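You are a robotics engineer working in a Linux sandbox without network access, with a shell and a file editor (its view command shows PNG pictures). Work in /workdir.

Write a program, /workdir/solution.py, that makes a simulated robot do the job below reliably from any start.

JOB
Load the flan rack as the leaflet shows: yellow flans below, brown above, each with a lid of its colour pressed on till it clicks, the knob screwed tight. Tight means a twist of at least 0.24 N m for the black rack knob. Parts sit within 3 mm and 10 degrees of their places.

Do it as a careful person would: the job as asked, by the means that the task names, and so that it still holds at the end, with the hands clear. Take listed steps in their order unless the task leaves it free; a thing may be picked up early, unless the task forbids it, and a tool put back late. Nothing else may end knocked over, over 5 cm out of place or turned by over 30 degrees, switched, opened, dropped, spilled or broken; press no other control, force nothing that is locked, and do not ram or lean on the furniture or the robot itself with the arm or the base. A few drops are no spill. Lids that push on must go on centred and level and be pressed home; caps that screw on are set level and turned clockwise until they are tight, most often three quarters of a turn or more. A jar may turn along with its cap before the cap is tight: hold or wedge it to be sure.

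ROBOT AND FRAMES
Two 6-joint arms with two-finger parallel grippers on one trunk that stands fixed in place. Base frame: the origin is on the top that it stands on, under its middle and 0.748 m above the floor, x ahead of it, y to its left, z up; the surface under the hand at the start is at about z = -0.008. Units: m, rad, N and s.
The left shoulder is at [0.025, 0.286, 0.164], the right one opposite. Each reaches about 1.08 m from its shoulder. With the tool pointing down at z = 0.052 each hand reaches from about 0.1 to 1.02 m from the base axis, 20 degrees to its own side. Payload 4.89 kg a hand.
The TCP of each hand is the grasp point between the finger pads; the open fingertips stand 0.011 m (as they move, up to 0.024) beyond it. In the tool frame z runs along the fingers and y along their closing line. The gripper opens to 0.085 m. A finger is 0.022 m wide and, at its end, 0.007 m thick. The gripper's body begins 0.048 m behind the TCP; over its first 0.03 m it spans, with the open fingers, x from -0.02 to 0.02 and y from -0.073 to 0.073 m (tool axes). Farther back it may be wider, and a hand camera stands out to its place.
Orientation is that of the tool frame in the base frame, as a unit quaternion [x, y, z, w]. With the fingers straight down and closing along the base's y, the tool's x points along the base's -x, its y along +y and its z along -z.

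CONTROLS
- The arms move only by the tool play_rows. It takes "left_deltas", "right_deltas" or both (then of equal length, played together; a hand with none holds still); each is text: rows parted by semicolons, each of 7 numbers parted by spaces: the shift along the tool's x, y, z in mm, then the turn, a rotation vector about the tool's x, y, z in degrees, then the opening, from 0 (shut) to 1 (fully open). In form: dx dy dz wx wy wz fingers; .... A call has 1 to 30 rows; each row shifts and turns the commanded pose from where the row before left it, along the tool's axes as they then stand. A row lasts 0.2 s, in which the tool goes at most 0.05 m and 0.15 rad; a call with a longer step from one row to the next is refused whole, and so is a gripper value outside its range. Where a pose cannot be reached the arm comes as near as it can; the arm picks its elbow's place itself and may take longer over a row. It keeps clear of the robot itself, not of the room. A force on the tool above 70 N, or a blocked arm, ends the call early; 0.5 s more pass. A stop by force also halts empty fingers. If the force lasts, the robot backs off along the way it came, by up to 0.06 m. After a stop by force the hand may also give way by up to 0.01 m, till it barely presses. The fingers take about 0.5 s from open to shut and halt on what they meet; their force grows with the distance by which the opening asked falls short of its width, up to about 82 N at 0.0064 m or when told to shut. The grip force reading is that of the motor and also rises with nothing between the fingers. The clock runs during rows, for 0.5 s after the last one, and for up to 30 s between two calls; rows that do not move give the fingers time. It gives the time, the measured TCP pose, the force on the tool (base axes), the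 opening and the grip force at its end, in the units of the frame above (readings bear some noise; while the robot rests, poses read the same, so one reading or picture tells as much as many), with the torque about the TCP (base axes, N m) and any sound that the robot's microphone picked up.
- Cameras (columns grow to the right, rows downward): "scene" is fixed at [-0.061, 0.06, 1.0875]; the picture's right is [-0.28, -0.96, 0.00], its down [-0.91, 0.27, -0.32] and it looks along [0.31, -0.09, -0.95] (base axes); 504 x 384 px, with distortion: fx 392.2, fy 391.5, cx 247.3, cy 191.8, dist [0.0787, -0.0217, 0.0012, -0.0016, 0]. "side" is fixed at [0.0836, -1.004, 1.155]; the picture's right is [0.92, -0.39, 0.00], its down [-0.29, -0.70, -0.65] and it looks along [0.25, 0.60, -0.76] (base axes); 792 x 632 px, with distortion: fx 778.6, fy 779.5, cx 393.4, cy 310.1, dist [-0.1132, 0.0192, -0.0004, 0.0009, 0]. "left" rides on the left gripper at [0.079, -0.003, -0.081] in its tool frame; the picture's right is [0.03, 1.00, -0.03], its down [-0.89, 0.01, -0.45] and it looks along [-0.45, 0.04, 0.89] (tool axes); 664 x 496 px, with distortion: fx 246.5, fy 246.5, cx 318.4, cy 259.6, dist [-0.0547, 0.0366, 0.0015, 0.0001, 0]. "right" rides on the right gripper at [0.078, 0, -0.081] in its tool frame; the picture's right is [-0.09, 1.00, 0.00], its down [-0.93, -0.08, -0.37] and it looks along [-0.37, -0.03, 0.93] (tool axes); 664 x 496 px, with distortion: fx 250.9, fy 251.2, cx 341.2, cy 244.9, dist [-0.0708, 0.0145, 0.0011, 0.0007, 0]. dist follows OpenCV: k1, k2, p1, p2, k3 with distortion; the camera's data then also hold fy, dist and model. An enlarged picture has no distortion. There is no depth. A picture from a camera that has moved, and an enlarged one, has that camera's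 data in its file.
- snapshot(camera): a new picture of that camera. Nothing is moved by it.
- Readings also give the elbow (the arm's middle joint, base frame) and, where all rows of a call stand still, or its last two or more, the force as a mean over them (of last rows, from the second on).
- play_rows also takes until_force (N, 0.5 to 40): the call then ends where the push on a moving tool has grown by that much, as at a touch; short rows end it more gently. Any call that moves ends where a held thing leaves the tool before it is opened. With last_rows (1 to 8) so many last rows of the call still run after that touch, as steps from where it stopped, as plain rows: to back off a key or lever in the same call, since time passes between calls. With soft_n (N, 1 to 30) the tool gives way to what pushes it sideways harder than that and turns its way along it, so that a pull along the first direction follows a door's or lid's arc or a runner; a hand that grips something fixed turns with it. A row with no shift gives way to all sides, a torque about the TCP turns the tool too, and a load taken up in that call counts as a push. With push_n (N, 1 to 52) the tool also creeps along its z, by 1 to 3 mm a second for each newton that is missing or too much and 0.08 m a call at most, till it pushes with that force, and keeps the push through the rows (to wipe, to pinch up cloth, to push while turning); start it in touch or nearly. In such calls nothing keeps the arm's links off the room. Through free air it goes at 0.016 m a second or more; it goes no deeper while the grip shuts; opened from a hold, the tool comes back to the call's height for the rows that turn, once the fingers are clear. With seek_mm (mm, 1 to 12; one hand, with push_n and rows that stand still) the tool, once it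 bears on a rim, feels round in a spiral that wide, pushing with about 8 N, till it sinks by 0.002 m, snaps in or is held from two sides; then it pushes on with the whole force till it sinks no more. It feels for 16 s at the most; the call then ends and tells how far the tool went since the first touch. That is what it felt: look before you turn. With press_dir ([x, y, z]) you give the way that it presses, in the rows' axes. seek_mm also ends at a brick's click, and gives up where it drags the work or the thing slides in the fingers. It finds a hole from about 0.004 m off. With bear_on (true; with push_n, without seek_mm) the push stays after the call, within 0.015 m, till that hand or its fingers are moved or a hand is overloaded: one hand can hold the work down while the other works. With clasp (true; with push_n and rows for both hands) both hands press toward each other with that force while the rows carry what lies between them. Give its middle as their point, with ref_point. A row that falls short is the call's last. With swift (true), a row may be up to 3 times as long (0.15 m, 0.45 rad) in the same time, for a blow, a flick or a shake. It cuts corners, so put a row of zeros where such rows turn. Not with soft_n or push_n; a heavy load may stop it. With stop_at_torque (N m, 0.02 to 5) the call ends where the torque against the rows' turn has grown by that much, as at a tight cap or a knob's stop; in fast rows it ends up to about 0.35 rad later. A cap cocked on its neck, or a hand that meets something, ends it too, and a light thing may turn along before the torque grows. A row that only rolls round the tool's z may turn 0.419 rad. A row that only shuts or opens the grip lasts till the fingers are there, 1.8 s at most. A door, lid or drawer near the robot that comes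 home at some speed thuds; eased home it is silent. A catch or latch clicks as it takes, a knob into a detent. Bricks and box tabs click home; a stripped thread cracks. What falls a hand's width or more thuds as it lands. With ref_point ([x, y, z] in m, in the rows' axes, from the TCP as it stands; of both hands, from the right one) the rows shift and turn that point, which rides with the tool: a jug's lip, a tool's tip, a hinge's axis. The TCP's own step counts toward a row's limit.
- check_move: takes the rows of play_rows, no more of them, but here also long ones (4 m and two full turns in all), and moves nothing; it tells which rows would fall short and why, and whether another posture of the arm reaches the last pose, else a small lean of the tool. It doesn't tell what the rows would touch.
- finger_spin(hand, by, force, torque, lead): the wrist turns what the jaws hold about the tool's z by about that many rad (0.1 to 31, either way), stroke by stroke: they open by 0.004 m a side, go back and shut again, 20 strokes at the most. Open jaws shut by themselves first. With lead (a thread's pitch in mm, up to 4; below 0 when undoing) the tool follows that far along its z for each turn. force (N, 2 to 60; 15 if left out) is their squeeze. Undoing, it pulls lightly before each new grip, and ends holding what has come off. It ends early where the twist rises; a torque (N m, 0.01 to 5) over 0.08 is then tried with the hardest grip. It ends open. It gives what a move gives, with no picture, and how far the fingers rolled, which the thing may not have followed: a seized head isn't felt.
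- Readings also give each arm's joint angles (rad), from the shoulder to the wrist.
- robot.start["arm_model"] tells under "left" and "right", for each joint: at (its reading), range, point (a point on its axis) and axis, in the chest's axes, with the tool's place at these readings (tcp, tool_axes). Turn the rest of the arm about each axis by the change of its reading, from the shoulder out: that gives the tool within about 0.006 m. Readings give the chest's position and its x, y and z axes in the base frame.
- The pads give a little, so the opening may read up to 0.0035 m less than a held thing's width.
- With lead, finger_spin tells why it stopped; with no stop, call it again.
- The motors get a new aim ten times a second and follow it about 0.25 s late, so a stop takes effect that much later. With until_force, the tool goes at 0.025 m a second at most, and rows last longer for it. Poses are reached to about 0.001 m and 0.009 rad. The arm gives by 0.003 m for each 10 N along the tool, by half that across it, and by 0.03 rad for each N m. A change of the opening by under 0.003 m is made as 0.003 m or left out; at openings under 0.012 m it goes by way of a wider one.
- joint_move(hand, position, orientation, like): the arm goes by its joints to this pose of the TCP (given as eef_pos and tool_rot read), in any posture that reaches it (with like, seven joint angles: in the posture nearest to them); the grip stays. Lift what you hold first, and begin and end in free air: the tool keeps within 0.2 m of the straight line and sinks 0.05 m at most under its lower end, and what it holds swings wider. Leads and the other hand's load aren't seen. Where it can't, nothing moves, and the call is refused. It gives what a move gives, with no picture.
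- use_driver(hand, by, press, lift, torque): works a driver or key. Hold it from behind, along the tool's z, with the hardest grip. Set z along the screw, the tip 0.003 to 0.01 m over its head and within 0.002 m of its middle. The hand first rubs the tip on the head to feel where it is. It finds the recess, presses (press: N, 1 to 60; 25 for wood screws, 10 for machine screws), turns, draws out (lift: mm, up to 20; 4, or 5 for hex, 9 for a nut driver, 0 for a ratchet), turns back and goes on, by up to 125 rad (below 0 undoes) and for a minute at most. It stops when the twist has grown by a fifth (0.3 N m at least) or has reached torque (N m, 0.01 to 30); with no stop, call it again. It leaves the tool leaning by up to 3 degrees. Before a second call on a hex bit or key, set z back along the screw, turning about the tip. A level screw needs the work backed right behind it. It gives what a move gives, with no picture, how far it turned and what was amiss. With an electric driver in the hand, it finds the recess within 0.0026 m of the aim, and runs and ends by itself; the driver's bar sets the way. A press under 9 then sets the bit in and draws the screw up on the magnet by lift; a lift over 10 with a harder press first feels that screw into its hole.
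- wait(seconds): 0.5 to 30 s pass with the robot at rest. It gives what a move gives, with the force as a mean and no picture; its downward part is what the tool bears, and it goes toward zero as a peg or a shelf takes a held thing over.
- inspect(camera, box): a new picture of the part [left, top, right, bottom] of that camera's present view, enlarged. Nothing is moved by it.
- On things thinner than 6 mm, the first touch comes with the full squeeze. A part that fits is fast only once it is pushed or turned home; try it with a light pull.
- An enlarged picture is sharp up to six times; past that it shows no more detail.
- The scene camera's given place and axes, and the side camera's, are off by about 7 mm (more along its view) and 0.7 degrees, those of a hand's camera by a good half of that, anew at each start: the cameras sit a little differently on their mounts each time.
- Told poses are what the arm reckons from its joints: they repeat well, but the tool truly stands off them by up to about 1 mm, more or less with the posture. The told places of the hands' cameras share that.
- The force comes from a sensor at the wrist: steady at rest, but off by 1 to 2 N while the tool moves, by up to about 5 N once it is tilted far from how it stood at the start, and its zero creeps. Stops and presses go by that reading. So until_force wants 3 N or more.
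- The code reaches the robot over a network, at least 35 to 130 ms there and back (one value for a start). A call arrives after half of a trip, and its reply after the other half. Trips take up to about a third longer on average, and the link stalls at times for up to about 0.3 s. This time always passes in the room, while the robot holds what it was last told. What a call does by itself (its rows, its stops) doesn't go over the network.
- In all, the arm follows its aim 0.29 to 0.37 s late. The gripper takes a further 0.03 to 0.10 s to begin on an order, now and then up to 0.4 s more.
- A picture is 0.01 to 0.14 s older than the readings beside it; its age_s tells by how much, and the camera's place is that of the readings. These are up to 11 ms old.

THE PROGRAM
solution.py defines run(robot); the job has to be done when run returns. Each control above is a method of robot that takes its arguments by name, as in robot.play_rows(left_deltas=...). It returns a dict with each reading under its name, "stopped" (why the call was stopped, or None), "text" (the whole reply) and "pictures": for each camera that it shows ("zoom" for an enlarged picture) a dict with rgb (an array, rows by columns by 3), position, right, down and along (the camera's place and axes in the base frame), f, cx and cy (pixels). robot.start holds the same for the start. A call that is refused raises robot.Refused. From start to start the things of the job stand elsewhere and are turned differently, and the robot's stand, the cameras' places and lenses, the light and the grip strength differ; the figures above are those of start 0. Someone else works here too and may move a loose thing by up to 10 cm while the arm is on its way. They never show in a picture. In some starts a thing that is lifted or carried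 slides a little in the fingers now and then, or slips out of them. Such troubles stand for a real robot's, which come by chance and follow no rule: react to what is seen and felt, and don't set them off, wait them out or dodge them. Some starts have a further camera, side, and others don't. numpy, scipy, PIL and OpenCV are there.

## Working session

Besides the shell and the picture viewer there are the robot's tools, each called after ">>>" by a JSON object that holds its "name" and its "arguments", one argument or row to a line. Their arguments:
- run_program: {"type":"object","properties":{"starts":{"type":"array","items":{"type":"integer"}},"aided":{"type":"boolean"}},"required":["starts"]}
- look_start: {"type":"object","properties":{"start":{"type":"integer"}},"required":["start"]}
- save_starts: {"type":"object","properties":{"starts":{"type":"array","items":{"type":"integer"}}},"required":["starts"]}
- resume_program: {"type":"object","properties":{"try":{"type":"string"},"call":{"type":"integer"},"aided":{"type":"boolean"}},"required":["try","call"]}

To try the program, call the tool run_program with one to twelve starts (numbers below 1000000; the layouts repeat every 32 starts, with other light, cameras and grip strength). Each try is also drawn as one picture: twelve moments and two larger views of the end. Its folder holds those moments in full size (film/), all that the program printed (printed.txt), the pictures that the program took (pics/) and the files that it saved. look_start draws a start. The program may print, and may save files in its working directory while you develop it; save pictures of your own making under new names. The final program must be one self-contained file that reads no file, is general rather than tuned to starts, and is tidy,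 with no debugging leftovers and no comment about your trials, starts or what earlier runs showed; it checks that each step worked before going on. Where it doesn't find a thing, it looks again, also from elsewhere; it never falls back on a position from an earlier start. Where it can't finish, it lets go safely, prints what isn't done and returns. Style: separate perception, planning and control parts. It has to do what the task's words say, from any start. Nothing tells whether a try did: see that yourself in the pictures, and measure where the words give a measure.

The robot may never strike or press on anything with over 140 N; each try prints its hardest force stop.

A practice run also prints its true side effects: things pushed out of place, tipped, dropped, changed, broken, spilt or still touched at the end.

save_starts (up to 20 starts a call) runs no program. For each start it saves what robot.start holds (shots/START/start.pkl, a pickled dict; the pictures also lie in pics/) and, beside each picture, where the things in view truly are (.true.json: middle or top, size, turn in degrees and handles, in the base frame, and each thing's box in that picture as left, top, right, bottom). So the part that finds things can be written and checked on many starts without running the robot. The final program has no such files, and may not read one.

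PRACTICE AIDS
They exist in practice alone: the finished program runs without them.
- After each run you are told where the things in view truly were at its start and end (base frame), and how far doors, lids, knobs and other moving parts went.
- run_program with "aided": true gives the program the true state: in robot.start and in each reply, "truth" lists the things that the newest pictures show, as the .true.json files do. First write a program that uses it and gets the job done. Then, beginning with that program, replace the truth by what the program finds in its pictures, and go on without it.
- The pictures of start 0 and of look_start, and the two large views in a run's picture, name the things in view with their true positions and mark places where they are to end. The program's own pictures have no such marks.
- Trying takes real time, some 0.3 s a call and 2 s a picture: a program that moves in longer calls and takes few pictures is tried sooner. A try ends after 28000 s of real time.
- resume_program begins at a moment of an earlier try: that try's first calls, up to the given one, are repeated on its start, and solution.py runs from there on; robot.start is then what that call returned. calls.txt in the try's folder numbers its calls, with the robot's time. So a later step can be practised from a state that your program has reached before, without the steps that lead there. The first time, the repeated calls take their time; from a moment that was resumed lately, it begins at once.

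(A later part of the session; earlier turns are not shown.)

```bash
cd /workdir; ls; ls dev src runs | head -120; cat dev/wrap.py; cat dev/y0.py; cat dev/build.py
```

```text
dev
pics
runs
shots
solution.py
src
start0
dev:
base0.py
build.py
cal0.py
cal6.pkl
corr8.pkl
lib.py
m.png
m0.png
m1.png
m2.png
meas.py
meas2.py
meas3.py
mont.py
o0.txt
o1.txt
sc0.png
sc1.png
sc2.png
sc3.png
showlog.py
sp.py
summ.py
summ2.py
t1.py
t10.py
t11.py
t12.py
t13.py
t2.py
t3.py
t4.py
t5.py
t6.py
t7.py
t8.py
t9.py
wrap.py
x0.py
x1.py
x2.py
x3.py
x4.py
x5.py
x6.py
x7.py
x8.py
x9.py
y0.py

runs:
003_start8
004_start8
006_start0
006_start11
006_start15
006_start17
006_start19
006_start21
006_start24
006_start29
006_start3
006_start6
007_start0
008_start0
009_start0
010_start0
011_start0
012_start0
013_start0
014_start0
015_start0
016_start0
017_start0
018_start0
019_start0
019_start3

src:
a_geometry.py
b_perception.py
c_planning.py
d_control.py
e_job.py


# ---------------------------------------------------------------- dev wrapper
import pickle, time, traceback, base64, zlib, re as _re
np.set_printoptions(precision=2, suppress=True, linewidth=220)
_LOGF = open('dev.txt', 'w'); _PICS = []; _ST = dict(n=0, t=0)
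def log(*a):
    print(*a, file=_LOGF); _LOGF.flush()
def ps(P):
    return '(%.1f %.1f %.1f y%.1f l%.1f)' % (*P.p / MM, P.yaw / DEG, P.lean / DEG)
def hs(P):
    return '(%.1f %.1f %.1f y%.1f t%.1f)' % (*P.p / MM, np.arctan2(-P.R[0, 1], P.R[1, 1]) / DEG, 180 - P.lean / DEG)
class Spy:
    def __init__(s, r):
        s.r = r; s.start = r.start; s.Refused = r.Refused
    def __getattr__(s, name):
        def call(**k):
            _ST['n'] += 1
            short = {a: (v.count(';') + 1 if a.endswith('deltas') else v) for a, v in k.items()}
            try: o = getattr(s.r, name)(**k)
            except s.Refused as e:
                log('#%d' % _ST['n'], name, short, 'REFUSED', e); raise
            if name in ('snapshot', 'inspect'): return o
            if name == 'check_move':
                if 'every row' not in o['text']: log('#%d' % _ST['n'], name, short, o['text'])
                return o
            side = k.get('hand') or ('left' if 'left_deltas' in k else 'right')
            extra = [l for l in o['text'].split('\n') if l.strip() and not _re.match(r'(t:|left|right|chest|stopped)', l)]
            P = Pose(o[side + '_eef_pos'], Rotation.from_quat(o[side + '_tool_rot']).as_matrix())
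            log('#%d' % _ST['n'], 't%.0f' % o['t'], name if name != 'play_rows' else '', ' '.join('%s=%s' % (a.replace('_deltas', ''), np.round(v, 2) if not isinstance(v, (str, bool)) else v) for a, v in short.items()), hs(P),
                'F', np.array(o[side + '_contact_force']), 'T', np.array(o[side + '_wrist_torque']), 'w%.1f g%.0f' % (o[side + '_gripper_width'] / MM, o[side + '_grasp_force']),
                ('STOP<%s>' % o['stopped'].replace('the force on the tool changed by as much as was asked','touch').replace("; the commanded pose now lies on the row's line, as far along as the tool got",' ~').replace('stopped in ','')) if o['stopped'] else '', ' | '.join(extra), {a: v for a, v in o.items() if not _re.match(r'(t$|left|right|chest|text|stopped|pictures|truth)', a)} or '')
            return o
        return call
_look = Arm.look
def look(s, *a, **k):
    v = _look(s, *a, **k)
    _PICS.append(dict(n=_ST['n'], side=s.side, png=cv2.imencode('.png', v.rgb)[1].tobytes(), told=(v.told.p, v.told.R), err=(s.mount_error.p, s.mount_error.R), focal=v.focal,
                      middle=v.middle, dist=v.distortion, hand=(s.pose.p, s.pose.R), w=s.width, things=[]))
    v.index = len(_PICS) - 1
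    log('#%d' % _ST['n'], 'pic', v.index, s.side, 'f%.0f' % v.focal[0])
    return v
Arm.look = look
def pack(t): return (t.kind, t.pose.p, t.pose.R, t.scale, t.colour, t.score)
def unpack(t): return Thing(t[0], Pose(t[1], t[2]), *t[3:])
def dump(): pickle.dump(_PICS, open('pics.pkl', 'wb'))
def spied(f):
    def run(robot):
        try: f(Spy(robot))
        except Exception:
            log(traceback.format_exc()); print(traceback.format_exc()[-600:])
        finally: dump()
    return run

# dev: logging round the real job
_print = print
def print(*a): log('PRINT', *a); _print('#%d' % _ST['n'], *a)
def _attach(views, things):
    for v in views:
        if hasattr(v, 'index'): _PICS[v.index]['things'] += [pack(t) for t in things]
_locate = locate
def locate(thing, views, others, *a, **k):
    f = _locate(thing, views, others, *a, **k); _attach(views[-1:], [f])
    log('    locate', thing, ps(f.pose), 'moved', (f.pose.p - thing.pose.p) / MM, 'dyaw %.1f' % (wrap(f.pose.yaw - thing.pose.yaw) / DEG), 'score %.2f' % f.score); return f
def _after(cls, name, note):
    old = getattr(cls, name)
    def new(s, *a, **k):
        r = old(s, *a, **k); note(s, r, *a, **k); return r
    setattr(cls, name, new)
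def _before(cls, name, note):
    old = getattr(cls, name)
    def new(s, *a, **k):
        note(s, *a, **k); return old(s, *a, **k)
    setattr(cls, name, new)
def _stock(s, r, views):
    log('  STOCK table %.1f scale %.3f trays %d wall %s' % (s.table / MM, s.scale, len(s.trays), ps(s.wall)))
    for t in s.besides(): log('     ', 'R' if t in s.rack else ' ', t, ps(t.pose), '%.2f' % t.score)
    _attach(views, s.besides())
_after(Scene, 'take_stock', _stock)
_after(View, 'remounted', lambda s, r, e: setattr(r, 'index', s.index))
_after(Scene, 'measure_post', lambda s, r, v: (log('  POST', ps(s.foot.pose), '%.3f %.2f' % (s.scale, s.foot.score)), _attach(v, s.rack)))
_fit = fit
def fit(things, views, *a, **k):
    r = _fit(things, views, *a, **k); _ST['score'] = r[0].score; return r
_after(Scene, 'follow_rack', lambda s, r, v, o=(): (log('    rack', ps(s.foot.pose), '%.2f' % _ST['score']), _attach(v, s.rack)))
_before(Job, 'pick', lambda s, arm, t: log('== PICK', t, arm.side, ps(t.pose), 'cpu %.0f' % time.process_time()))
_after(Planner, 'grasping', lambda s, g, side, t, now: log('    grasp', t, side, *([hs(g.hand), 'op %.0f cl %.1f cost %.1f' % (g.opening / MM, g.clearance / MM, g.cost)] if g else [None])))
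_after(Job, 'line_up', lambda s, g, arm: log('    place', hs(g.hand), 'op %.0f cl %.1f' % (g.opening / MM, g.clearance / MM), 'seat', ps(g.hand @ arm.load.pose), 'held', arm.load.pose.p / MM))
_after(Job, 'lower', lambda s, h, arm, place: log('    lowered to %.1f' % (h / MM)))
run = spied(run)
import sys,glob
parts=sorted(glob.glob('/workdir/src/*.py'))+(['/workdir/dev/wrap.py']+sys.argv[1:] if sys.argv[1:] else [])
open('/workdir/solution.py','w').write(''.join(open(p).read() for p in parts))
compile(open('/workdir/solution.py').read(),'solution.py','exec')
```

```bash
cd /workdir; cat src/a_geometry.py src/b_perception.py
```

```text
"""Loads the flan rack: two tiers of lidded flans, the spoked guard and the knob."""

from dataclasses import dataclass, replace
from functools import cached_property
from itertools import product

import cv2
import numpy as np
from scipy.ndimage import gaussian_filter1d
from scipy.optimize import least_squares
from scipy.spatial.transform import Rotation

MM = 1e-3
DEG = np.pi / 180
UP = np.array([0.0, 0.0, 1.0])
THIRDS = np.array([0, 120, 240]) * DEG


class Setback(Exception):
    """A step did not work out."""


# ======================================================================================
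# Geometry: poses, and the shapes of the hand and of the things
# ======================================================================================

def turn(vector):
    return Rotation.from_rotvec(vector).as_matrix()


def turn_vector(matrix):
    return Rotation.from_matrix(matrix).as_rotvec()


def heading(angle):
    return np.stack([np.cos(angle), np.sin(angle), np.zeros_like(angle)], -1)


def bearing(vector):
    return np.arctan2(vector[1], vector[0])


def unit(vectors):
    return vectors / np.maximum(np.linalg.norm(vectors, axis=-1, keepdims=True), 1e-12)


def wrap(angle, period=2 * np.pi):
    return (angle + period / 2) % period - period / 2


class Pose:
    """A position p and a rotation matrix R."""

    def __init__(self, p=(0, 0, 0), R=None):
        self.p = np.array(p, float)
        self.R = np.eye(3) if R is None else np.array(R, float)

    @staticmethod
    def upright(p, yaw=0.0):
        return Pose(p, turn(UP * yaw))

    def __matmul__(self, other):
        return Pose(self.p + self.R @ other.p, self.R @ other.R)

    def inverse(self):
        return Pose(-self.p @ self.R, self.R.T)

    def outward(self, points):
        return np.asarray(points) @ self.R.T + self.p

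    def inward(self, points):
        return (np.asarray(points) - self.p) @ self.R

    def shifted(self, by):
        return Pose(self.p + by, self.R)

    def raised(self, by):
        return self.shifted(UP * by)

    def drawn_back(self, by):
        return self.shifted(-self.R[:, 2] * by)

    def turned(self, vector, about):
        R = turn(vector)
        return Pose(about + R @ (self.p - about), R @ self.R)

    def toward(self, other, share):
        return Pose(self.p + (other.p - self.p) * share, self.R @ turn(turn_vector(self.R.T @ other.R) * share))

    def gap(self, other):
        """Distance and angle to another pose."""
        return np.linalg.norm(other.p - self.p), np.linalg.norm(turn_vector(self.R.T @ other.R))

    def near(self, other, distance, angle):
        return bool(np.all(np.less(self.gap(other), (distance, angle))))

    @property
    def yaw(self):
        return np.arctan2(self.R[1, 0] - self.R[0, 1], self.R[0, 0] + self.R[1, 1])

    @property
    def lean(self):
        return np.arccos(np.clip(self.R[2, 2], -1, 1))


def between(start, goal, stride=45 * MM):
    """Poses on the straight way to the goal, a row apart."""
    distance, angle = start.gap(goal)
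    count = max(1, int(np.ceil(max(distance / stride, angle / 0.14))))
    return [start.toward(goal, k / count) for k in range(1, count + 1)]


def hand_rotation(yaw, tilt=0.0):
    """Fingers down, the camera facing along yaw; a tilt leans the wrist that way."""
    return turn(UP * yaw) @ np.diag([-1.0, 1.0, -1.0]) @ turn([0, tilt, 0])


FULL_OPENING = 85 * MM
PAD_HALF_WIDTH = 11 * MM


def tip_reach(opening):
    """How far the fingertips stand beyond the TCP."""
    return np.sqrt((57.15 * MM) ** 2 - (opening / 2 - 5 * MM) ** 2) - 32.4 * MM


def hand_boxes(opening, closing_to=None):
    """Low and high corners of boxes round the hand, in the tool frame: fingers, body, camera."""
    y, tip = opening / 2 / MM, tip_reach(opening) / MM
    closed = opening if closing_to is None else closing_to
    finger = [((-11, closed / 2 / MM, tip - 38), (11, y + 7, tip_reach(closed) / MM)),
              ((-11, y, tip - 46), (11, y + 14, tip - 6)),
              ((-20, y + 1, -85), (20, min(y + 36, 73), tip - 39))]
    mirrored = [((a[0], -b[1], a[2]), (b[0], -a[1], b[2])) for a, b in finger]
    body = [((-20, -73, -102), (20, 73, -48)), ((-38, -38, -200), (38, 38, -102)),
            ((-56, -19, -124), (-31, 19, -84)),
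            ((38, -8, -130), (70, 8, -106)), ((60, -20, -118), (98, 20, -80))]
    return np.array(finger + mirrored + body) * MM


def corners(boxes):
    return np.where(np.array(list(product((False, True), repeat=3))), boxes[:, None, 1], boxes[:, None, 0])


ALL_ROUND, NEAR_SIDE, FAR_SIDE = 0, 1, -1


def circle(radius, z, side=ALL_ROUND, at=(0, 0, 0), spacing=2.0):
    """Edge samples in mm: rows of point, tangent and the way the edge must face to be seen."""
    angle = np.linspace(0, 2 * np.pi, max(16, int(2 * np.pi * radius / spacing)), endpoint=False)
    out = heading(angle)
    return np.hstack([at + out * radius + UP * z, np.cross(UP, out), out * side])


def line(start, end, facing=(0, 0, 0), spacing=2.0):
    start, end = np.array(start, float), np.array(end, float)
    count = max(2, int(np.linalg.norm(end - start) / spacing))
    points = start + (np.arange(count)[:, None] + 0.5) / count * (end - start)
    return np.hstack([points, np.tile([*unit(end - start), *facing], (count, 1))])


def rectangle(length, width, z, corner):
    a, b = length / 2, width / 2
    return [edge for k in (-1, 1) for edge in (line((corner - a, k * b, z), (a - corner, k * b, z), spacing=4),
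                                               line((k * a, corner - b, z), (k * a, b - corner, z), spacing=4))]


class Shape:
    """Visible edges and solid upright cylinders (x, y, radius, bottom, top), given in mm."""

    def __init__(self, edges, solids=(), period=0.0):
        rows = np.vstack(edges)
        self.points, self.tangents, self.facing = rows[:, :3] * MM, rows[:, 3:6], rows[:, 6:]
        self.solids = np.array(solids, float).reshape(-1, 5) * MM
        self.period = period

    @cached_property
    def surface(self):
        """Points on the tops and sides of the solids."""
        return np.vstack([circle(r, z, at=(x, y, 0), spacing=4)[:, :3] * MM
                          for x, y, radius, bottom, top in self.solids / MM
                          for r, z in [*product([radius], np.arange(top, bottom, -8)),
                                       *product(np.arange(2, radius, 10), [top])]])


CUP_CIRCLE = 44.0
FOOT_TOP, TIER_SEAT, POST_SHOULDER, THREAD_START, POST_TOP = 10.6, 11.5, 113.0, 146.0, 148.0
CUP_FLOOR, CUP_RIM, TIER_HEIGHT = 3.5, 12.4, 53.8
FLAN_HEIGHT, LID_HEIGHT, LID_OVERLAP = 41.3, 11.5, 6.4
GUARD_HEIGHT, KNOB_HEIGHT = 17.3, 28.5
TRAY_FLOOR, TRAY_RIM = 6.0, 12.5
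CUPS = heading(THIRDS) * CUP_CIRCLE


def post_edges():
    """The three-sided post, a flat toward each cup, and the end of its stud."""
    edges = [circle(2.9, POST_TOP - 0.3)]
    for out in heading(THIRDS):
        a, b = (out * 4.65 + np.cross(UP, out) * k * 6.8 for k in (-1, 1))
        edges.append(line(a + UP * POST_SHOULDER, b + UP * POST_SHOULDER, out + UP * 0.3, 0.7))
        edges += [line(c + UP * (FOOT_TOP + 4), c + UP * POST_SHOULDER, out, 4.0) for c in (a, b)]
    return edges


def spoke_edges():
    return [line(out * 15 + side + UP * 3, out * 39 + side + UP * 3)
            for out in heading(np.arange(6) * 60 * DEG) for side in (np.cross(UP, out) * k * 2.5 for k in (-1, 1))]


SHAPES = {
    "foot": Shape([circle(66.2, FOOT_TOP), circle(67.3, 4.2, NEAR_SIDE)], [(0, 0, 67, 4.6, FOOT_TOP)]),
    "post": Shape(post_edges(), [(0, 0, 7, FOOT_TOP, POST_SHOULDER), (0, 0, 3.8, POST_SHOULDER, POST_TOP)],
                  120 * DEG),
    "tier": Shape([circle(11.9, TIER_HEIGHT - 0.7, spacing=1.0)]
                  + [edge for at in CUPS for edge in (
                      circle(7.5, CUP_FLOOR, at=at, spacing=1.0), circle(21.6, CUP_FLOOR, FAR_SIDE, at),
                      circle(25.3, CUP_RIM, at=at), circle(26.2, CUP_RIM - 0.9, at=at))],
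                  [(0, 0, 12, 0, TIER_HEIGHT)] + [(x, y, 26.2, 0, CUP_RIM) for x, y, _ in CUPS], 120 * DEG),
    "flan": Shape([circle(24.0, FLAN_HEIGHT, spacing=1.0), circle(20.5, 0.5, NEAR_SIDE, spacing=3.0)],
                  [(0, 0, 21, 0, 16), (0, 0, 23, 16, 32), (0, 0, 25, 32, FLAN_HEIGHT)]),
    "lid": Shape([circle(27.0, LID_HEIGHT - 1, FAR_SIDE, spacing=1.0), circle(27.15, 0.5, NEAR_SIDE, spacing=1.0),
                  circle(22.9, LID_HEIGHT), circle(22.1, LID_HEIGHT - 1.5, FAR_SIDE)],
                 [(0, 0, 27.7, 0, LID_HEIGHT)]),
    "guard": Shape([circle(49.6, 2.8), circle(40.4, 2.8), circle(12.0, GUARD_HEIGHT, spacing=1.0),
                    circle(4.35, GUARD_HEIGHT, spacing=0.5)] + spoke_edges(),
                   [(0, 0, 12, 0, GUARD_HEIGHT), (0, 0, 50, 0, 3)], 60 * DEG),
    "knob": Shape([circle(16.45, KNOB_HEIGHT - 1.4, FAR_SIDE, spacing=1.0), circle(16.5, 17, NEAR_SIDE, spacing=1.0),
                   circle(11.0, 0.2, NEAR_SIDE)],
                  [(0, 0, 11, 0, 17), (0, 0, 16.9, 17, KNOB_HEIGHT)]),
    "tray": Shape(rectangle(290, 192, TRAY_RIM, 15), period=np.pi),
    "basket": Shape(rectangle(262, 177, 52, 30), period=np.pi),
    "leaflet": Shape([line((0, -210, 0), (0, 210, 0), spacing=4)], period=np.pi),
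}


@dataclass(eq=False)
class Thing:
    """A thing in the room; its pose is that of the middle of its underside."""
    kind: str
    pose: Pose
    scale: float = 1.0
    colour: str = ""
    score: float = 0.0

    @property
    def shape(self):
        return SHAPES[self.kind]

    @property
    def solids(self):
        return self.shape.solids * self.scale

    @property
    def height(self):
        return self.solids[:, 4].max()

    @property
    def radius(self):
        return (np.hypot(*self.solids[:, :2].T) + self.solids[:, 2]).max()

    @property
    def top(self):
        return self.pose.outward(UP * self.height)

    def at(self, pose):
        return replace(self, pose=pose)

    def surface(self):
        return self.pose.outward(self.shape.surface * self.scale)

    def distances(self, points):
        """From each point to the nearest of its solids."""
        local = self.pose.inward(points)[:, None]
        x, y, radius, bottom, top = self.solids.T
        across = np.hypot(local[..., 0] - x, local[..., 1] - y) - radius
        along = np.maximum(bottom - local[..., 2], local[..., 2] - top)
        return np.hypot(np.maximum(across, 0), np.maximum(along, 0)).min(1)

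    def __str__(self):
        return f"{self.colour} {self.kind}".strip()


# ======================================================================================
# Perception: camera views, calibration, and matching the shapes' edges to pictures
# ======================================================================================

def sample(image, pixels):
    pixels = np.asarray(pixels, np.float32)
    values = cv2.remap(image, pixels.reshape(len(pixels), -1, 2), None, cv2.INTER_LINEAR,
                       borderMode=cv2.BORDER_REPLICATE)
    return values.reshape(*pixels.shape[:-1], -1)


class View:
    """A picture and the camera that took it; a hand camera also knows its own hand."""

    def __init__(self, picture, mount_error=Pose(), hand=None, opening=FULL_OPENING):
        axes = np.column_stack([picture["right"], picture["down"], picture["along"]])
        self.told = Pose(picture["position"], Rotation.from_matrix(axes).as_matrix())
        self.picture, self.camera = picture, self.told @ mount_error
        self.rgb = np.ascontiguousarray(picture["rgb"], np.uint8)
        self.size = np.array(self.rgb.shape[1::-1])
        self.focal = np.array([picture["f"], picture.get("fy", picture["f"])])
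        self.middle = np.array([picture["cx"], picture["cy"]]) - 0.5
        self.distortion = np.array(picture.get("dist", np.zeros(5)))[:4]
        self.hand, self.opening = hand, opening
        self.tones = cv2.GaussianBlur(np.log(self.rgb.astype(np.float32) + 20), (0, 0), 0.8)

    def remounted(self, mount_error):
        return View(self.picture, mount_error, self.hand, self.opening)

    def project(self, points):
        local = self.camera.inward(points)
        depth = np.maximum(local[..., 2], 1 * MM)
        x, y = local[..., 0] / depth, local[..., 1] / depth
        k1, k2, p1, p2 = self.distortion
        r2 = x * x + y * y
        radial = 1 + k1 * r2 + k2 * r2 * r2
        bent = np.stack([x * radial + 2 * p1 * x * y + p2 * (r2 + 2 * x * x),
                         y * radial + 2 * p2 * x * y + p1 * (r2 + 2 * y * y)], -1)
        return np.where((r2 < 2)[..., None], bent * self.focal + self.middle, -1e3)

    @cached_property
    def clear(self):
        """The part of the picture that the hand does not cover."""
        mask = np.zeros(self.rgb.shape[:2], np.uint8)
        mask[3:-3, 3:-3] = 255
        if self.hand is not None:
            for box in corners(hand_boxes(self.opening)[:7] + [[-1 * MM], [1 * MM]]):
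                local = self.camera.inward(self.hand.outward(box))
                flat = local[:, :2] / np.maximum(local[:, 2:], 1 * MM)
                r2 = np.minimum((flat ** 2).sum(1, keepdims=True), 1)
                pixels = flat * (1 + self.distortion[0] * r2) * self.focal + self.middle
                cv2.fillConvexPoly(mask, cv2.convexHull(pixels.astype(np.int32)), 0)
        return mask

    def sees(self, points, owner=None, others=()):
        """Which points lie in the picture, hidden neither by the hand nor by the given things."""
        seen = sample(self.clear, self.project(points))[..., 0] > 128
        for thing in [*others, owner] if owner else others:
            seen &= ~hidden_by(thing, points, self.camera.p, thing is owner)
        return seen


def hidden_by(thing, points, eye, own):
    """Which points the thing's solids hide from the eye; a solid does not hide its own edges."""
    start = thing.pose.inward(points)
    ray = thing.pose.inward(eye) - start
    hidden = np.zeros(len(points), bool)
    for x, y, radius, bottom, top in thing.solids:
        offset = start[:, :2] - (x, y)
        rise = np.maximum(ray[:, 2], 1e-6)
        enter, leave = np.maximum((bottom - start[:, 2]) / rise, 0), np.minimum((top - start[:, 2]) / rise, 1)
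        nearest = -(offset * ray[:, :2]).sum(1) / np.maximum((ray[:, :2] ** 2).sum(1), 1e-12)
        miss = np.linalg.norm(offset + np.clip(nearest, enter, leave)[:, None] * ray[:, :2], axis=1)
        on_it = (np.linalg.norm(offset, axis=1) < radius + 1.5 * MM) & (start[:, 2] > bottom - 0.5 * MM)
        hidden |= (leave > enter) & (miss < radius + 0.5 * MM) & ~(on_it & own)
    return hidden


def ground_grid(centre, half, step):
    x, y = (c + np.arange(-round(h / step), round(h / step) + 1) * step
            for c, h in zip(centre[:2], np.broadcast_to(half, 2)))
    return np.stack(np.meshgrid(x, y, [centre[2]]), -1)[:, :, 0]


def track_marks(views, centre):
    """Sight lines (view, mark, xyz in the camera's axes) to marks near the table; zero if unseen."""
    step, window = 0.7 * MM, (31, 31)
< truncated lines 370-420 >
...p.float32)
    for view in views:
        cell = step * view.focal[0] / max(view.camera.p[2] - grid[0, 0, 2], 0.03)
        pixels = view.project(grid)
        tones = sample(cv2.GaussianBlur(view.tones, (0, 0), 0.5 * cell), pixels)
        gx, gy = (cv2.Sobel(tones, cv2.CV_32F, k, 1 - k, scale=1 / 8) for k in (1, 0))
        xx, yy, xy = (gx * gx).sum(2), (gy * gy).sum(2), (gx * gy).sum(2)
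        steep = np.clip((unit(view.camera.p - grid)[..., 2] - 0.45) / 0.25, 0, 1)
        seen = steep * (sample(view.clear, pixels)[..., 0] > 128)
        total += np.stack([xx - yy, 2 * xy], -1) * (seen / (xx + yy + contrast ** 2))[..., None]
        count += seen
    return total / np.maximum(count, min(len(views) / 2, 1.5))[..., None]


def scan(views, kind, centre, half, step, scale=1.0, count=1):
    """The best matches for a level thing whose underside lies at the centre's height."""
    shape = SHAPES[kind]
    grid = ground_grid(centre, half, step)
    level = np.abs(shape.tangents[:, 2]) < 0.1
    if len(views) == 1:
        level &= shape.facing @ (views[0].camera.p - centre) >= 0
    layers = [(level & (shape.points[:, 2] == z), edge_directions(views, grid + UP * z * scale, step))
              for z in np.unique(shape.points[level, 2])]
    reach = int(np.linalg.norm(shape.points[:, :2], axis=1).max() * scale / step) + 2
    yaws = np.arange(0, shape.period, 1.5 / reach) if shape.period else [0.0]
    best, best_yaw = np.full(grid.shape[:2], -1, np.float32), np.zeros(grid.shape[:2])
    for yaw in yaws:
        cells = np.rint(shape.points @ turn(UP * yaw).T * scale / step).astype(int) + reach
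        doubled = 2 * (np.arctan2(shape.tangents[:, 1], shape.tangents[:, 0]) + yaw)
        score = np.zeros_like(best)
        for (chosen, directions), (k, wave) in product(layers, enumerate((np.cos, np.sin))):
            kernel = np.zeros((2 * reach + 1, 2 * reach + 1), np.float32)
            np.add.at(kernel, (cells[chosen, 1], cells[chosen, 0]), -wave(doubled[chosen]) / level.sum())
            score += cv2.filter2D(directions[..., k], -1, kernel, borderType=cv2.BORDER_CONSTANT)
        best_yaw[score > best] = yaw
        best = np.maximum(best, score)
    found = []
    for _ in range(count):
        cell = np.unravel_index(best.argmax(), best.shape)
        found.append(Thing(kind, Pose.upright(grid[cell], best_yaw[cell]), scale, score=float(best[cell])))
        cv2.circle(best, (int(cell[1]), int(cell[0])), reach, -1, -1)
    return found


def edge_hits(view, thing, others, reach):
    """The picture's edges near the thing's visible ones.

    For each visible edge sample: how it moves across the sight line as the thing shifts, turns and
    grows, and the offsets and strengths of the picture's edges along that way. Also the pixel's size.
    """
    shape, pose = thing.shape, thing.pose
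    points, tangents = pose.outward(shape.points * thing.scale), shape.tangents @ pose.R.T
    rays = points - view.camera.p
    pixel = np.linalg.norm(rays.mean(0)) / view.focal[0]
    seen = ((rays @ pose.R * shape.facing).sum(1) <= 0) & view.sees(points, thing, others)
    if seen.sum() < 8:
        return None
    points, tangents, normals = points[seen], tangents[seen], unit(np.cross(rays, tangents))[seen]
    step = max(0.7 * pixel, 0.1 * MM)
    offsets = np.arange(-int(reach / step) - 4, int(reach / step) + 5) * step
    probes = points[:, None] + normals[:, None] * offsets[:, None]
    profile = np.mean([sample(view.tones, view.project(probes + tangents[:, None] * k * step))
                       for k in (-2, 0, 2)], 0)
    slope = np.linalg.norm(gaussian_filter1d(profile, 1.0, axis=1, order=1), axis=2)
    before, here, after = slope[:, :-2], slope[:, 1:-1], slope[:, 2:]
    peak = (here > before) & (here >= after)
    between = peak * 0.5 * (after - before) / np.maximum(2 * here - before - after, 1e-9)
    strength = peak * here ** 2 / (here ** 2 + 0.02 ** 2) * np.sqrt(here / (slope.max(1, keepdims=True) + 1e-9))
    arms = points - pose.p
    motion = np.column_stack([normals, np.cross(arms, normals), (arms * normals).sum(1)])
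    return motion, offsets[1:-1] + between * step, strength, pixel


def slack(across, up, lean=0.0, yaw=0.0, scale=0.0):
    """How far a fit may be expected to stray from its first guess (mm, degrees, fraction)."""
    return np.diag([across * MM, across * MM, up * MM, lean * DEG, lean * DEG, yaw * DEG, scale])


def fit(things, views, freedom, others=(), blur=2.0 * MM):
    """Moves things, as one body about the first one's origin, until their edges match the pictures.

    The columns of freedom are the ways it may move. The score tells how much of the edges is found.
    """
    strayed, score = np.zeros(freedom.shape[1]), 0.0
    for width in np.geomspace(blur, 0.25 * MM, 5):
        origin = things[0].pose.p
        hits = []
        for view, thing in product(views, things):
            hit = edge_hits(view, thing, [t for t in (*things, *others) if t is not thing], 2.5 * width + 0.5 * MM)
            if hit:
                lever, motion = thing.pose.p - origin, hit[0]
                motion[:, 3:] += np.column_stack([np.cross(lever, motion[:, :3]), motion[:, :3] @ lever])
                hits.append((motion @ freedom, *hit[1:]))
        if not hits:
            break
        step = np.zeros_like(strayed)
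        for _ in range(8):
            stiffness, pull, found = np.eye(len(step)), -strayed, []
            for motion, offsets, strength, pixel in hits:
                spread = max(width, 0.8 * pixel)
                match = strength * np.exp(-0.5 * ((offsets - (motion @ step)[:, None]) / spread) ** 2)
                total = match.sum(1)
                weight = 0.1 / (total + 0.2) / spread ** 2
                stiffness = stiffness + motion.T @ (motion * (total * weight)[:, None])
                pull = pull + motion.T @ ((match * offsets).sum(1) * weight)
                found.append(match.max(1))
            step = np.linalg.solve(stiffness, pull)
        strayed, change, score = strayed + step, freedom @ step, np.concatenate(found).mean()
        things = [replace(t, scale=t.scale * (1 + change[6]),
                          pose=t.pose.shifted((t.pose.p - origin) * change[6]).turned(change[3:6], origin).shifted(change[:3]))
                  for t in things]
    return [replace(t, score=score) for t in things]


def locate(thing, views, others, across=1.5, up=0.5):
    """The thing as found near its last known pose; it has leaned or sunk only if that matches clearly better."""
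    match, = scan(views[-1:], thing.kind, thing.pose.p, thing.radius + 10 * MM, 1 * MM, thing.scale)
    twist = wrap(match.pose.yaw - thing.pose.yaw, thing.shape.period) if thing.shape.period else 0.0
    trials = []
    for guess in (thing, thing.at(Pose.upright(match.pose.p, thing.pose.yaw + twist))):
        trials.append((0.0, *fit([guess], views, slack(across, up, 0, 3), others, 1.5 * MM)))
        trials.append((0.05, *fit([guess], views, slack(4, 4, 8, 3), others, 3 * MM)))
    return max(trials, key=lambda trial: trial[1].score - trial[0])[1]


def tint(thing, views):
    """How yellow and how red the thing's top is, against the brightest parts of the pictures."""
    points = thing.top + circle(17, -3, spacing=4)[:, :3] * MM
    tints = []
    for view in views:
        seen = view.sees(points) & (unit(view.camera.p - points)[:, 2] > 0.6)
        if seen.mean() > 0.5:
            white = np.percentile(view.rgb[::4, ::4], 95, axis=(0, 1))
            red, green, blue = (sample(view.rgb, view.project(points[seen])) / white).T
            tints.append([np.median(green - blue), np.median((red - blue) / (red + 0.01))])
    return np.median(tints, 0) if tints else np.zeros(2)


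def rim_outline(views, guess):
    """The pose of a tray or basket, and half its length and width."""
    half = guess.shape.points.max(0)
    grid = ground_grid(guess.pose.p + UP * half[2], 0.21, 1 * MM)
    directions = edge_directions(views, grid, 1 * MM, contrast=0.15)

    def side(yaw, k):
        angle = yaw + k * np.pi / 2
        offsets = half[k % 2] + np.arange(-20, 21) * MM
        along = heading(angle + np.pi / 2) * np.linspace(-0.7, 0.7, 40)[:, None] * half[1 - k % 2]
        points = guess.pose.p + heading(angle) * offsets[:, None, None] + along
        strength = (sample(directions, (points - grid[0, 0])[..., :2] / MM) @ heading(2 * angle)[:2]).mean(1)
        return strength.max(), offsets[strength.argmax()]

    yaw = max(guess.pose.yaw + np.arange(-5, 5.1, 0.5) * DEG, key=lambda yaw: sum(side(yaw, k)[0] for k in range(4)))
    ahead, behind = np.reshape([side(yaw, k)[1] for k in range(4)], (2, 2))
    return Pose.upright(guess.pose.p, yaw) @ Pose([*(ahead - behind) / 2, 0]), (ahead + behind) / 2


def rim_points(pose, half, rings):
    """Points round a rim; each ring is set in by some mm and lies at some height in mm."""
    edges = [edge for inset, z in rings for edge in rectangle(*2 * (half / MM - inset), z, 0)]
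    return pose.outward(np.vstack(edges)[:, :3] * MM)


class Scene:
    """What is known of the table: the rack with all that is on it, the loose parts and the fixtures."""

    PARTS = {"guard": 1, "tier": 2, "flan": 6, "lid": 6, "knob": 1}
    HALF_SIZE = (0.38, 0.62)
    LEAST_SCORE = 0.42

    def __init__(self):
        self.table, self.wall = 0.0, Pose([1, 0, 0])
        self.rack, self.loose, self.trays, self.fixtures = [], [], [], np.zeros((0, 3))

    @property
    def middle(self):
        return np.array([0.38, 0.0, self.table])

    @property
    def foot(self):
        return self.rack[0]

    @property
    def scale(self):
        return self.foot.scale

    def besides(self, *things):
        return [thing for thing in self.rack + self.loose if thing not in things]

    def on_rack(self, kind, colour=None):
        return [thing for thing in self.rack if thing.kind == kind and colour in (None, thing.colour)]

    def ground(self, point):
        """The place under a point, on a tray's floor or on the table."""
        on_tray = any(np.all(np.abs(pose.inward(point)[:2]) < half) for pose, half in self.trays)
        return np.array([*point[:2], self.table + on_tray * TRAY_FLOOR * MM])

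    def take_stock(self, views):
        """Finds everything anew."""
        if len(self.rack) > 2:
            self.follow_rack(views)
        else:
            self.find_foot(views)
        self.find_fixtures(views)
        self.loose = []
        for kind, count in self.PARTS.items():
            self.find_parts(views, kind, count - len(self.on_rack(kind)))

    def find_foot(self, views):
        guess = scan(views, "foot", self.middle, self.HALF_SIZE, 2 * MM)
        foot, = fit(guess, views, slack(4, 0.7, scale=0.03), blur=3 * MM)
        if foot.score < self.LEAST_SCORE:
            raise Setback("the rack's foot is not in sight")
        self.rack = [foot, replace(foot, kind="post")]

    def measure_post(self, views):
        """Finds which way the flats of the bare post face, and the size of the whole set."""
        freedom = slack(1.5, 0.5, 0, 20, 0.01)
        trials = [fit([thing.at(Pose.upright(thing.pose.p, yaw)) for thing in self.rack], views, freedom, blur=1 * MM)
                  for yaw in np.arange(0, 120, 20) * DEG]
        self.rack = fit(max(trials, key=lambda things: things[0].score), views, freedom, blur=0.5 * MM)
        for thing in self.loose:
            thing.scale = self.scale

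    def follow_rack(self, views, others=()):
        moved = fit(self.rack, views, slack(2, 0.1, 0, 0.3 if len(self.rack) == 2 else 2), others)
        if moved[0].score < 0.3:
            raise Setback("the rack is not where it was")
        for thing, new in zip(self.rack, moved):
            thing.pose = new.pose

    def follow(self, thing, views, others=()):
        found = locate(thing, views, [*self.besides(thing), *others])
        if found.score < self.LEAST_SCORE:
            raise Setback(f"the {thing} is not where it was")
        thing.pose = found.pose

    def check_around(self, point, view):
        """Makes sure that the loose parts in plain sight round a point have stayed in their places."""
        for thing in self.loose:
            others = self.besides(thing)
            if np.linalg.norm(thing.pose.p - point) < 0.2 and view.sees(thing.surface(), None, others).mean() > 0.8:
                if fit([thing], [view], slack(2, 2, 3, 2), others)[0].score < 0.3:
                    raise Setback(f"the {thing} is not where it was")

    def find_fixtures(self, views):
        """Finds the trays, the basket with its heap, and the leaflet's stand with the wall behind it."""
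        basket, = scan(views, "basket", self.middle, self.HALF_SIZE, 4 * MM)
        self.trays = [rim_outline(views, tray) for tray in scan(views, "tray", self.middle, self.HALF_SIZE, 4 * MM, count=3)
                      if tray.score > 0.3 and tray.pose.gap(basket.pose)[0] > 0.12][:2]
        points = [rim_points(*tray, [(0, TRAY_RIM), (4, TRAY_RIM), (7, TRAY_FLOOR + 1)]) for tray in self.trays]
        points.append(rim_points(*rim_outline(views, basket), [(3, 35), (0, 56), (25, 75), (50, 90), (75, 90)]))
        leaflet, = scan(views, "leaflet", self.middle + [0.17, 0, 0], (0.2, 0.45), 4 * MM)
        stand = Pose.upright(leaflet.pose.p, wrap(leaflet.pose.yaw, np.pi))
        face = [line((0.53 * z, -225, z), (0.53 * z, 225, z), spacing=15) for z in range(0, 290, 15)]
        face += [line((0.53 * z, y, z), (160, y, z), spacing=15) for z in range(0, 290, 15) for y in (-225, 225)]
        self.fixtures = np.vstack([*points, stand.outward(np.vstack(face)[:, :3] * MM)])
        self.wall = stand @ Pose([0.16, 0, 0])

    def find_parts(self, views, kind, count):
        if not count:
            return
        coloured = kind in ("flan", "lid")
        found = []
        for guess in scan(views, kind, self.middle + UP * 5 * MM * coloured, self.HALF_SIZE,
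                          (1.4 if kind == "knob" else 1.8) * MM, self.scale, count + 10):
            near = [view for view in views if unit(view.camera.p - guess.pose.p)[2] > 0.65]
            taken = any(thing.distances(guess.pose.p + UP * np.arange(4)[:, None] * 5 * MM).min() < 5 * MM
                        for thing in self.besides())
            if taken or len(found) == count or guess.score < 0.35 or (coloured and tint(guess, near)[1] < 0.05):
                continue
            guess = guess.at(Pose(self.ground(guess.pose.p), guess.pose.R))
            thing, = fit([guess], near, slack(3, 4 if kind == "flan" else 0.1, 0, 5), self.rack, 3 * MM)
            leaning, = fit([guess], near, slack(4, 5, 8, 5), self.rack, 3 * MM)
            if leaning.score > thing.score + 0.1:
                thing = leaning
            if coloured:
                thing.colour = "yellow" if tint(thing, near)[0] > 0.22 else "brown"
            if thing.score > self.LEAST_SCORE:
                found.append(thing)
        self.loose += found
```

```bash
cd /workdir; sed -n 75,140p src/b_perception.py
```

```text
        on_it = (np.linalg.norm(offset, axis=1) < radius + 1.5 * MM) & (start[:, 2] > bottom - 0.5 * MM)
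        hidden |= (leave > enter) & (miss < radius + 0.5 * MM) & ~(on_it & own)
    return hidden


def ground_grid(centre, half, step):
    x, y = (c + np.arange(-round(h / step), round(h / step) + 1) * step
            for c, h in zip(centre[:2], np.broadcast_to(half, 2)))
    return np.stack(np.meshgrid(x, y, [centre[2]]), -1)[:, :, 0]


def track_marks(views, centre):
    """Sight lines (view, mark, xyz in the camera's axes) to marks near the table; zero if unseen."""
    step, window = 0.7 * MM, (31, 31)
    grid = ground_grid(centre, 0.22, step)
    maps = []
    for view in views:
        grey = sample(view.tones, view.project(grid)).mean(2)
        grey -= cv2.GaussianBlur(grey, (0, 0), 5)
        grey /= np.sqrt(cv2.GaussianBlur(grey * grey, (0, 0), 8) + 0.008 ** 2)
        maps.append(np.clip(128 + 50 * grey * view.sees(grid), 0, 255).astype(np.uint8))
    marks = cv2.goodFeaturesToTrack(maps[0], 700, 0.01, 12, blockSize=15)
    if marks is None:
        raise Setback("the table shows no marks to calibrate a camera by")
    sights = np.zeros((len(views), len(marks), 3))
    for view, image, sight in zip(views, maps, sights):
        found, ok, _ = cv2.calcOpticalFlowPyrLK(maps[0], image, marks, None, winSize=window, maxLevel=3)
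        for k in np.flatnonzero(ok):
            a, b = (cv2.getRectSubPix(m, window, at[k, 0].tolist()) for m, at in ((maps[0], marks), (image, found)))
            if b.std() > 5 and cv2.matchTemplate(a, b, cv2.TM_CCOEFF_NORMED)[0, 0] > 0.8:
                sight[k] = unit(view.camera.inward(grid[0, 0] + np.append(found[k, 0], 0) * step))
    return sights[:, sights.any(2).sum(0) >= 3]


def calibrate(views, centre):
    """How a hand camera truly sits on its mount, and the table's height, from views of the table."""
    sights = track_marks(views, centre)
    seen = sights.any(2)
    if seen.shape[1] < 15:
        raise Setback("too few marks on the table to calibrate a camera by")

    def intersect(x):
        cameras = [view.told @ Pose(x[:3], turn(x[3:])) for view in views]
        eyes = np.array([camera.p for camera in cameras])
        rays = np.einsum("vij,vnj->vni", [camera.R for camera in cameras], sights)
        across = (np.eye(3) - rays[..., None] * rays[..., None, :]) * seen[..., None, None]
        marks = np.linalg.solve(across.sum(0), np.einsum("vnij,vj->ni", across, eyes)[..., None])[..., 0]
        return marks, np.einsum("vnij,vnj->vni", across, unit(marks - eyes[:, None]))

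    def residuals(x):
        return np.concatenate([intersect(x)[1][seen].ravel() / 1e-3, x[:3] / (10 * MM), x[3:] / DEG])

    x = least_squares(residuals, np.zeros(6), loss="soft_l1", x_scale=1e-3).x
    x = least_squares(residuals, x, loss="cauchy", x_scale=1e-3).x
    marks, misses = intersect(x)
    heights = marks[np.linalg.norm(misses, axis=2).max(0) < 3e-3, 2]
    if len(heights) < 10:
        raise Setback("the views of a hand camera do not agree")
    close = np.abs(heights - heights[:, None]) < 1 * MM
    return Pose(x[:3], turn(x[3:])), np.median(heights[close[close.sum(1).argmax()]])


def edge_directions(views, grid, step, contrast=0.04):
    """Mean over the views of the edges' doubled directions, laid onto a level grid."""
    total, count = np.zeros((*grid.shape[:2], 2), np.float32), np.zeros(grid.shape[:2], np.float32)
    for view in views:
```

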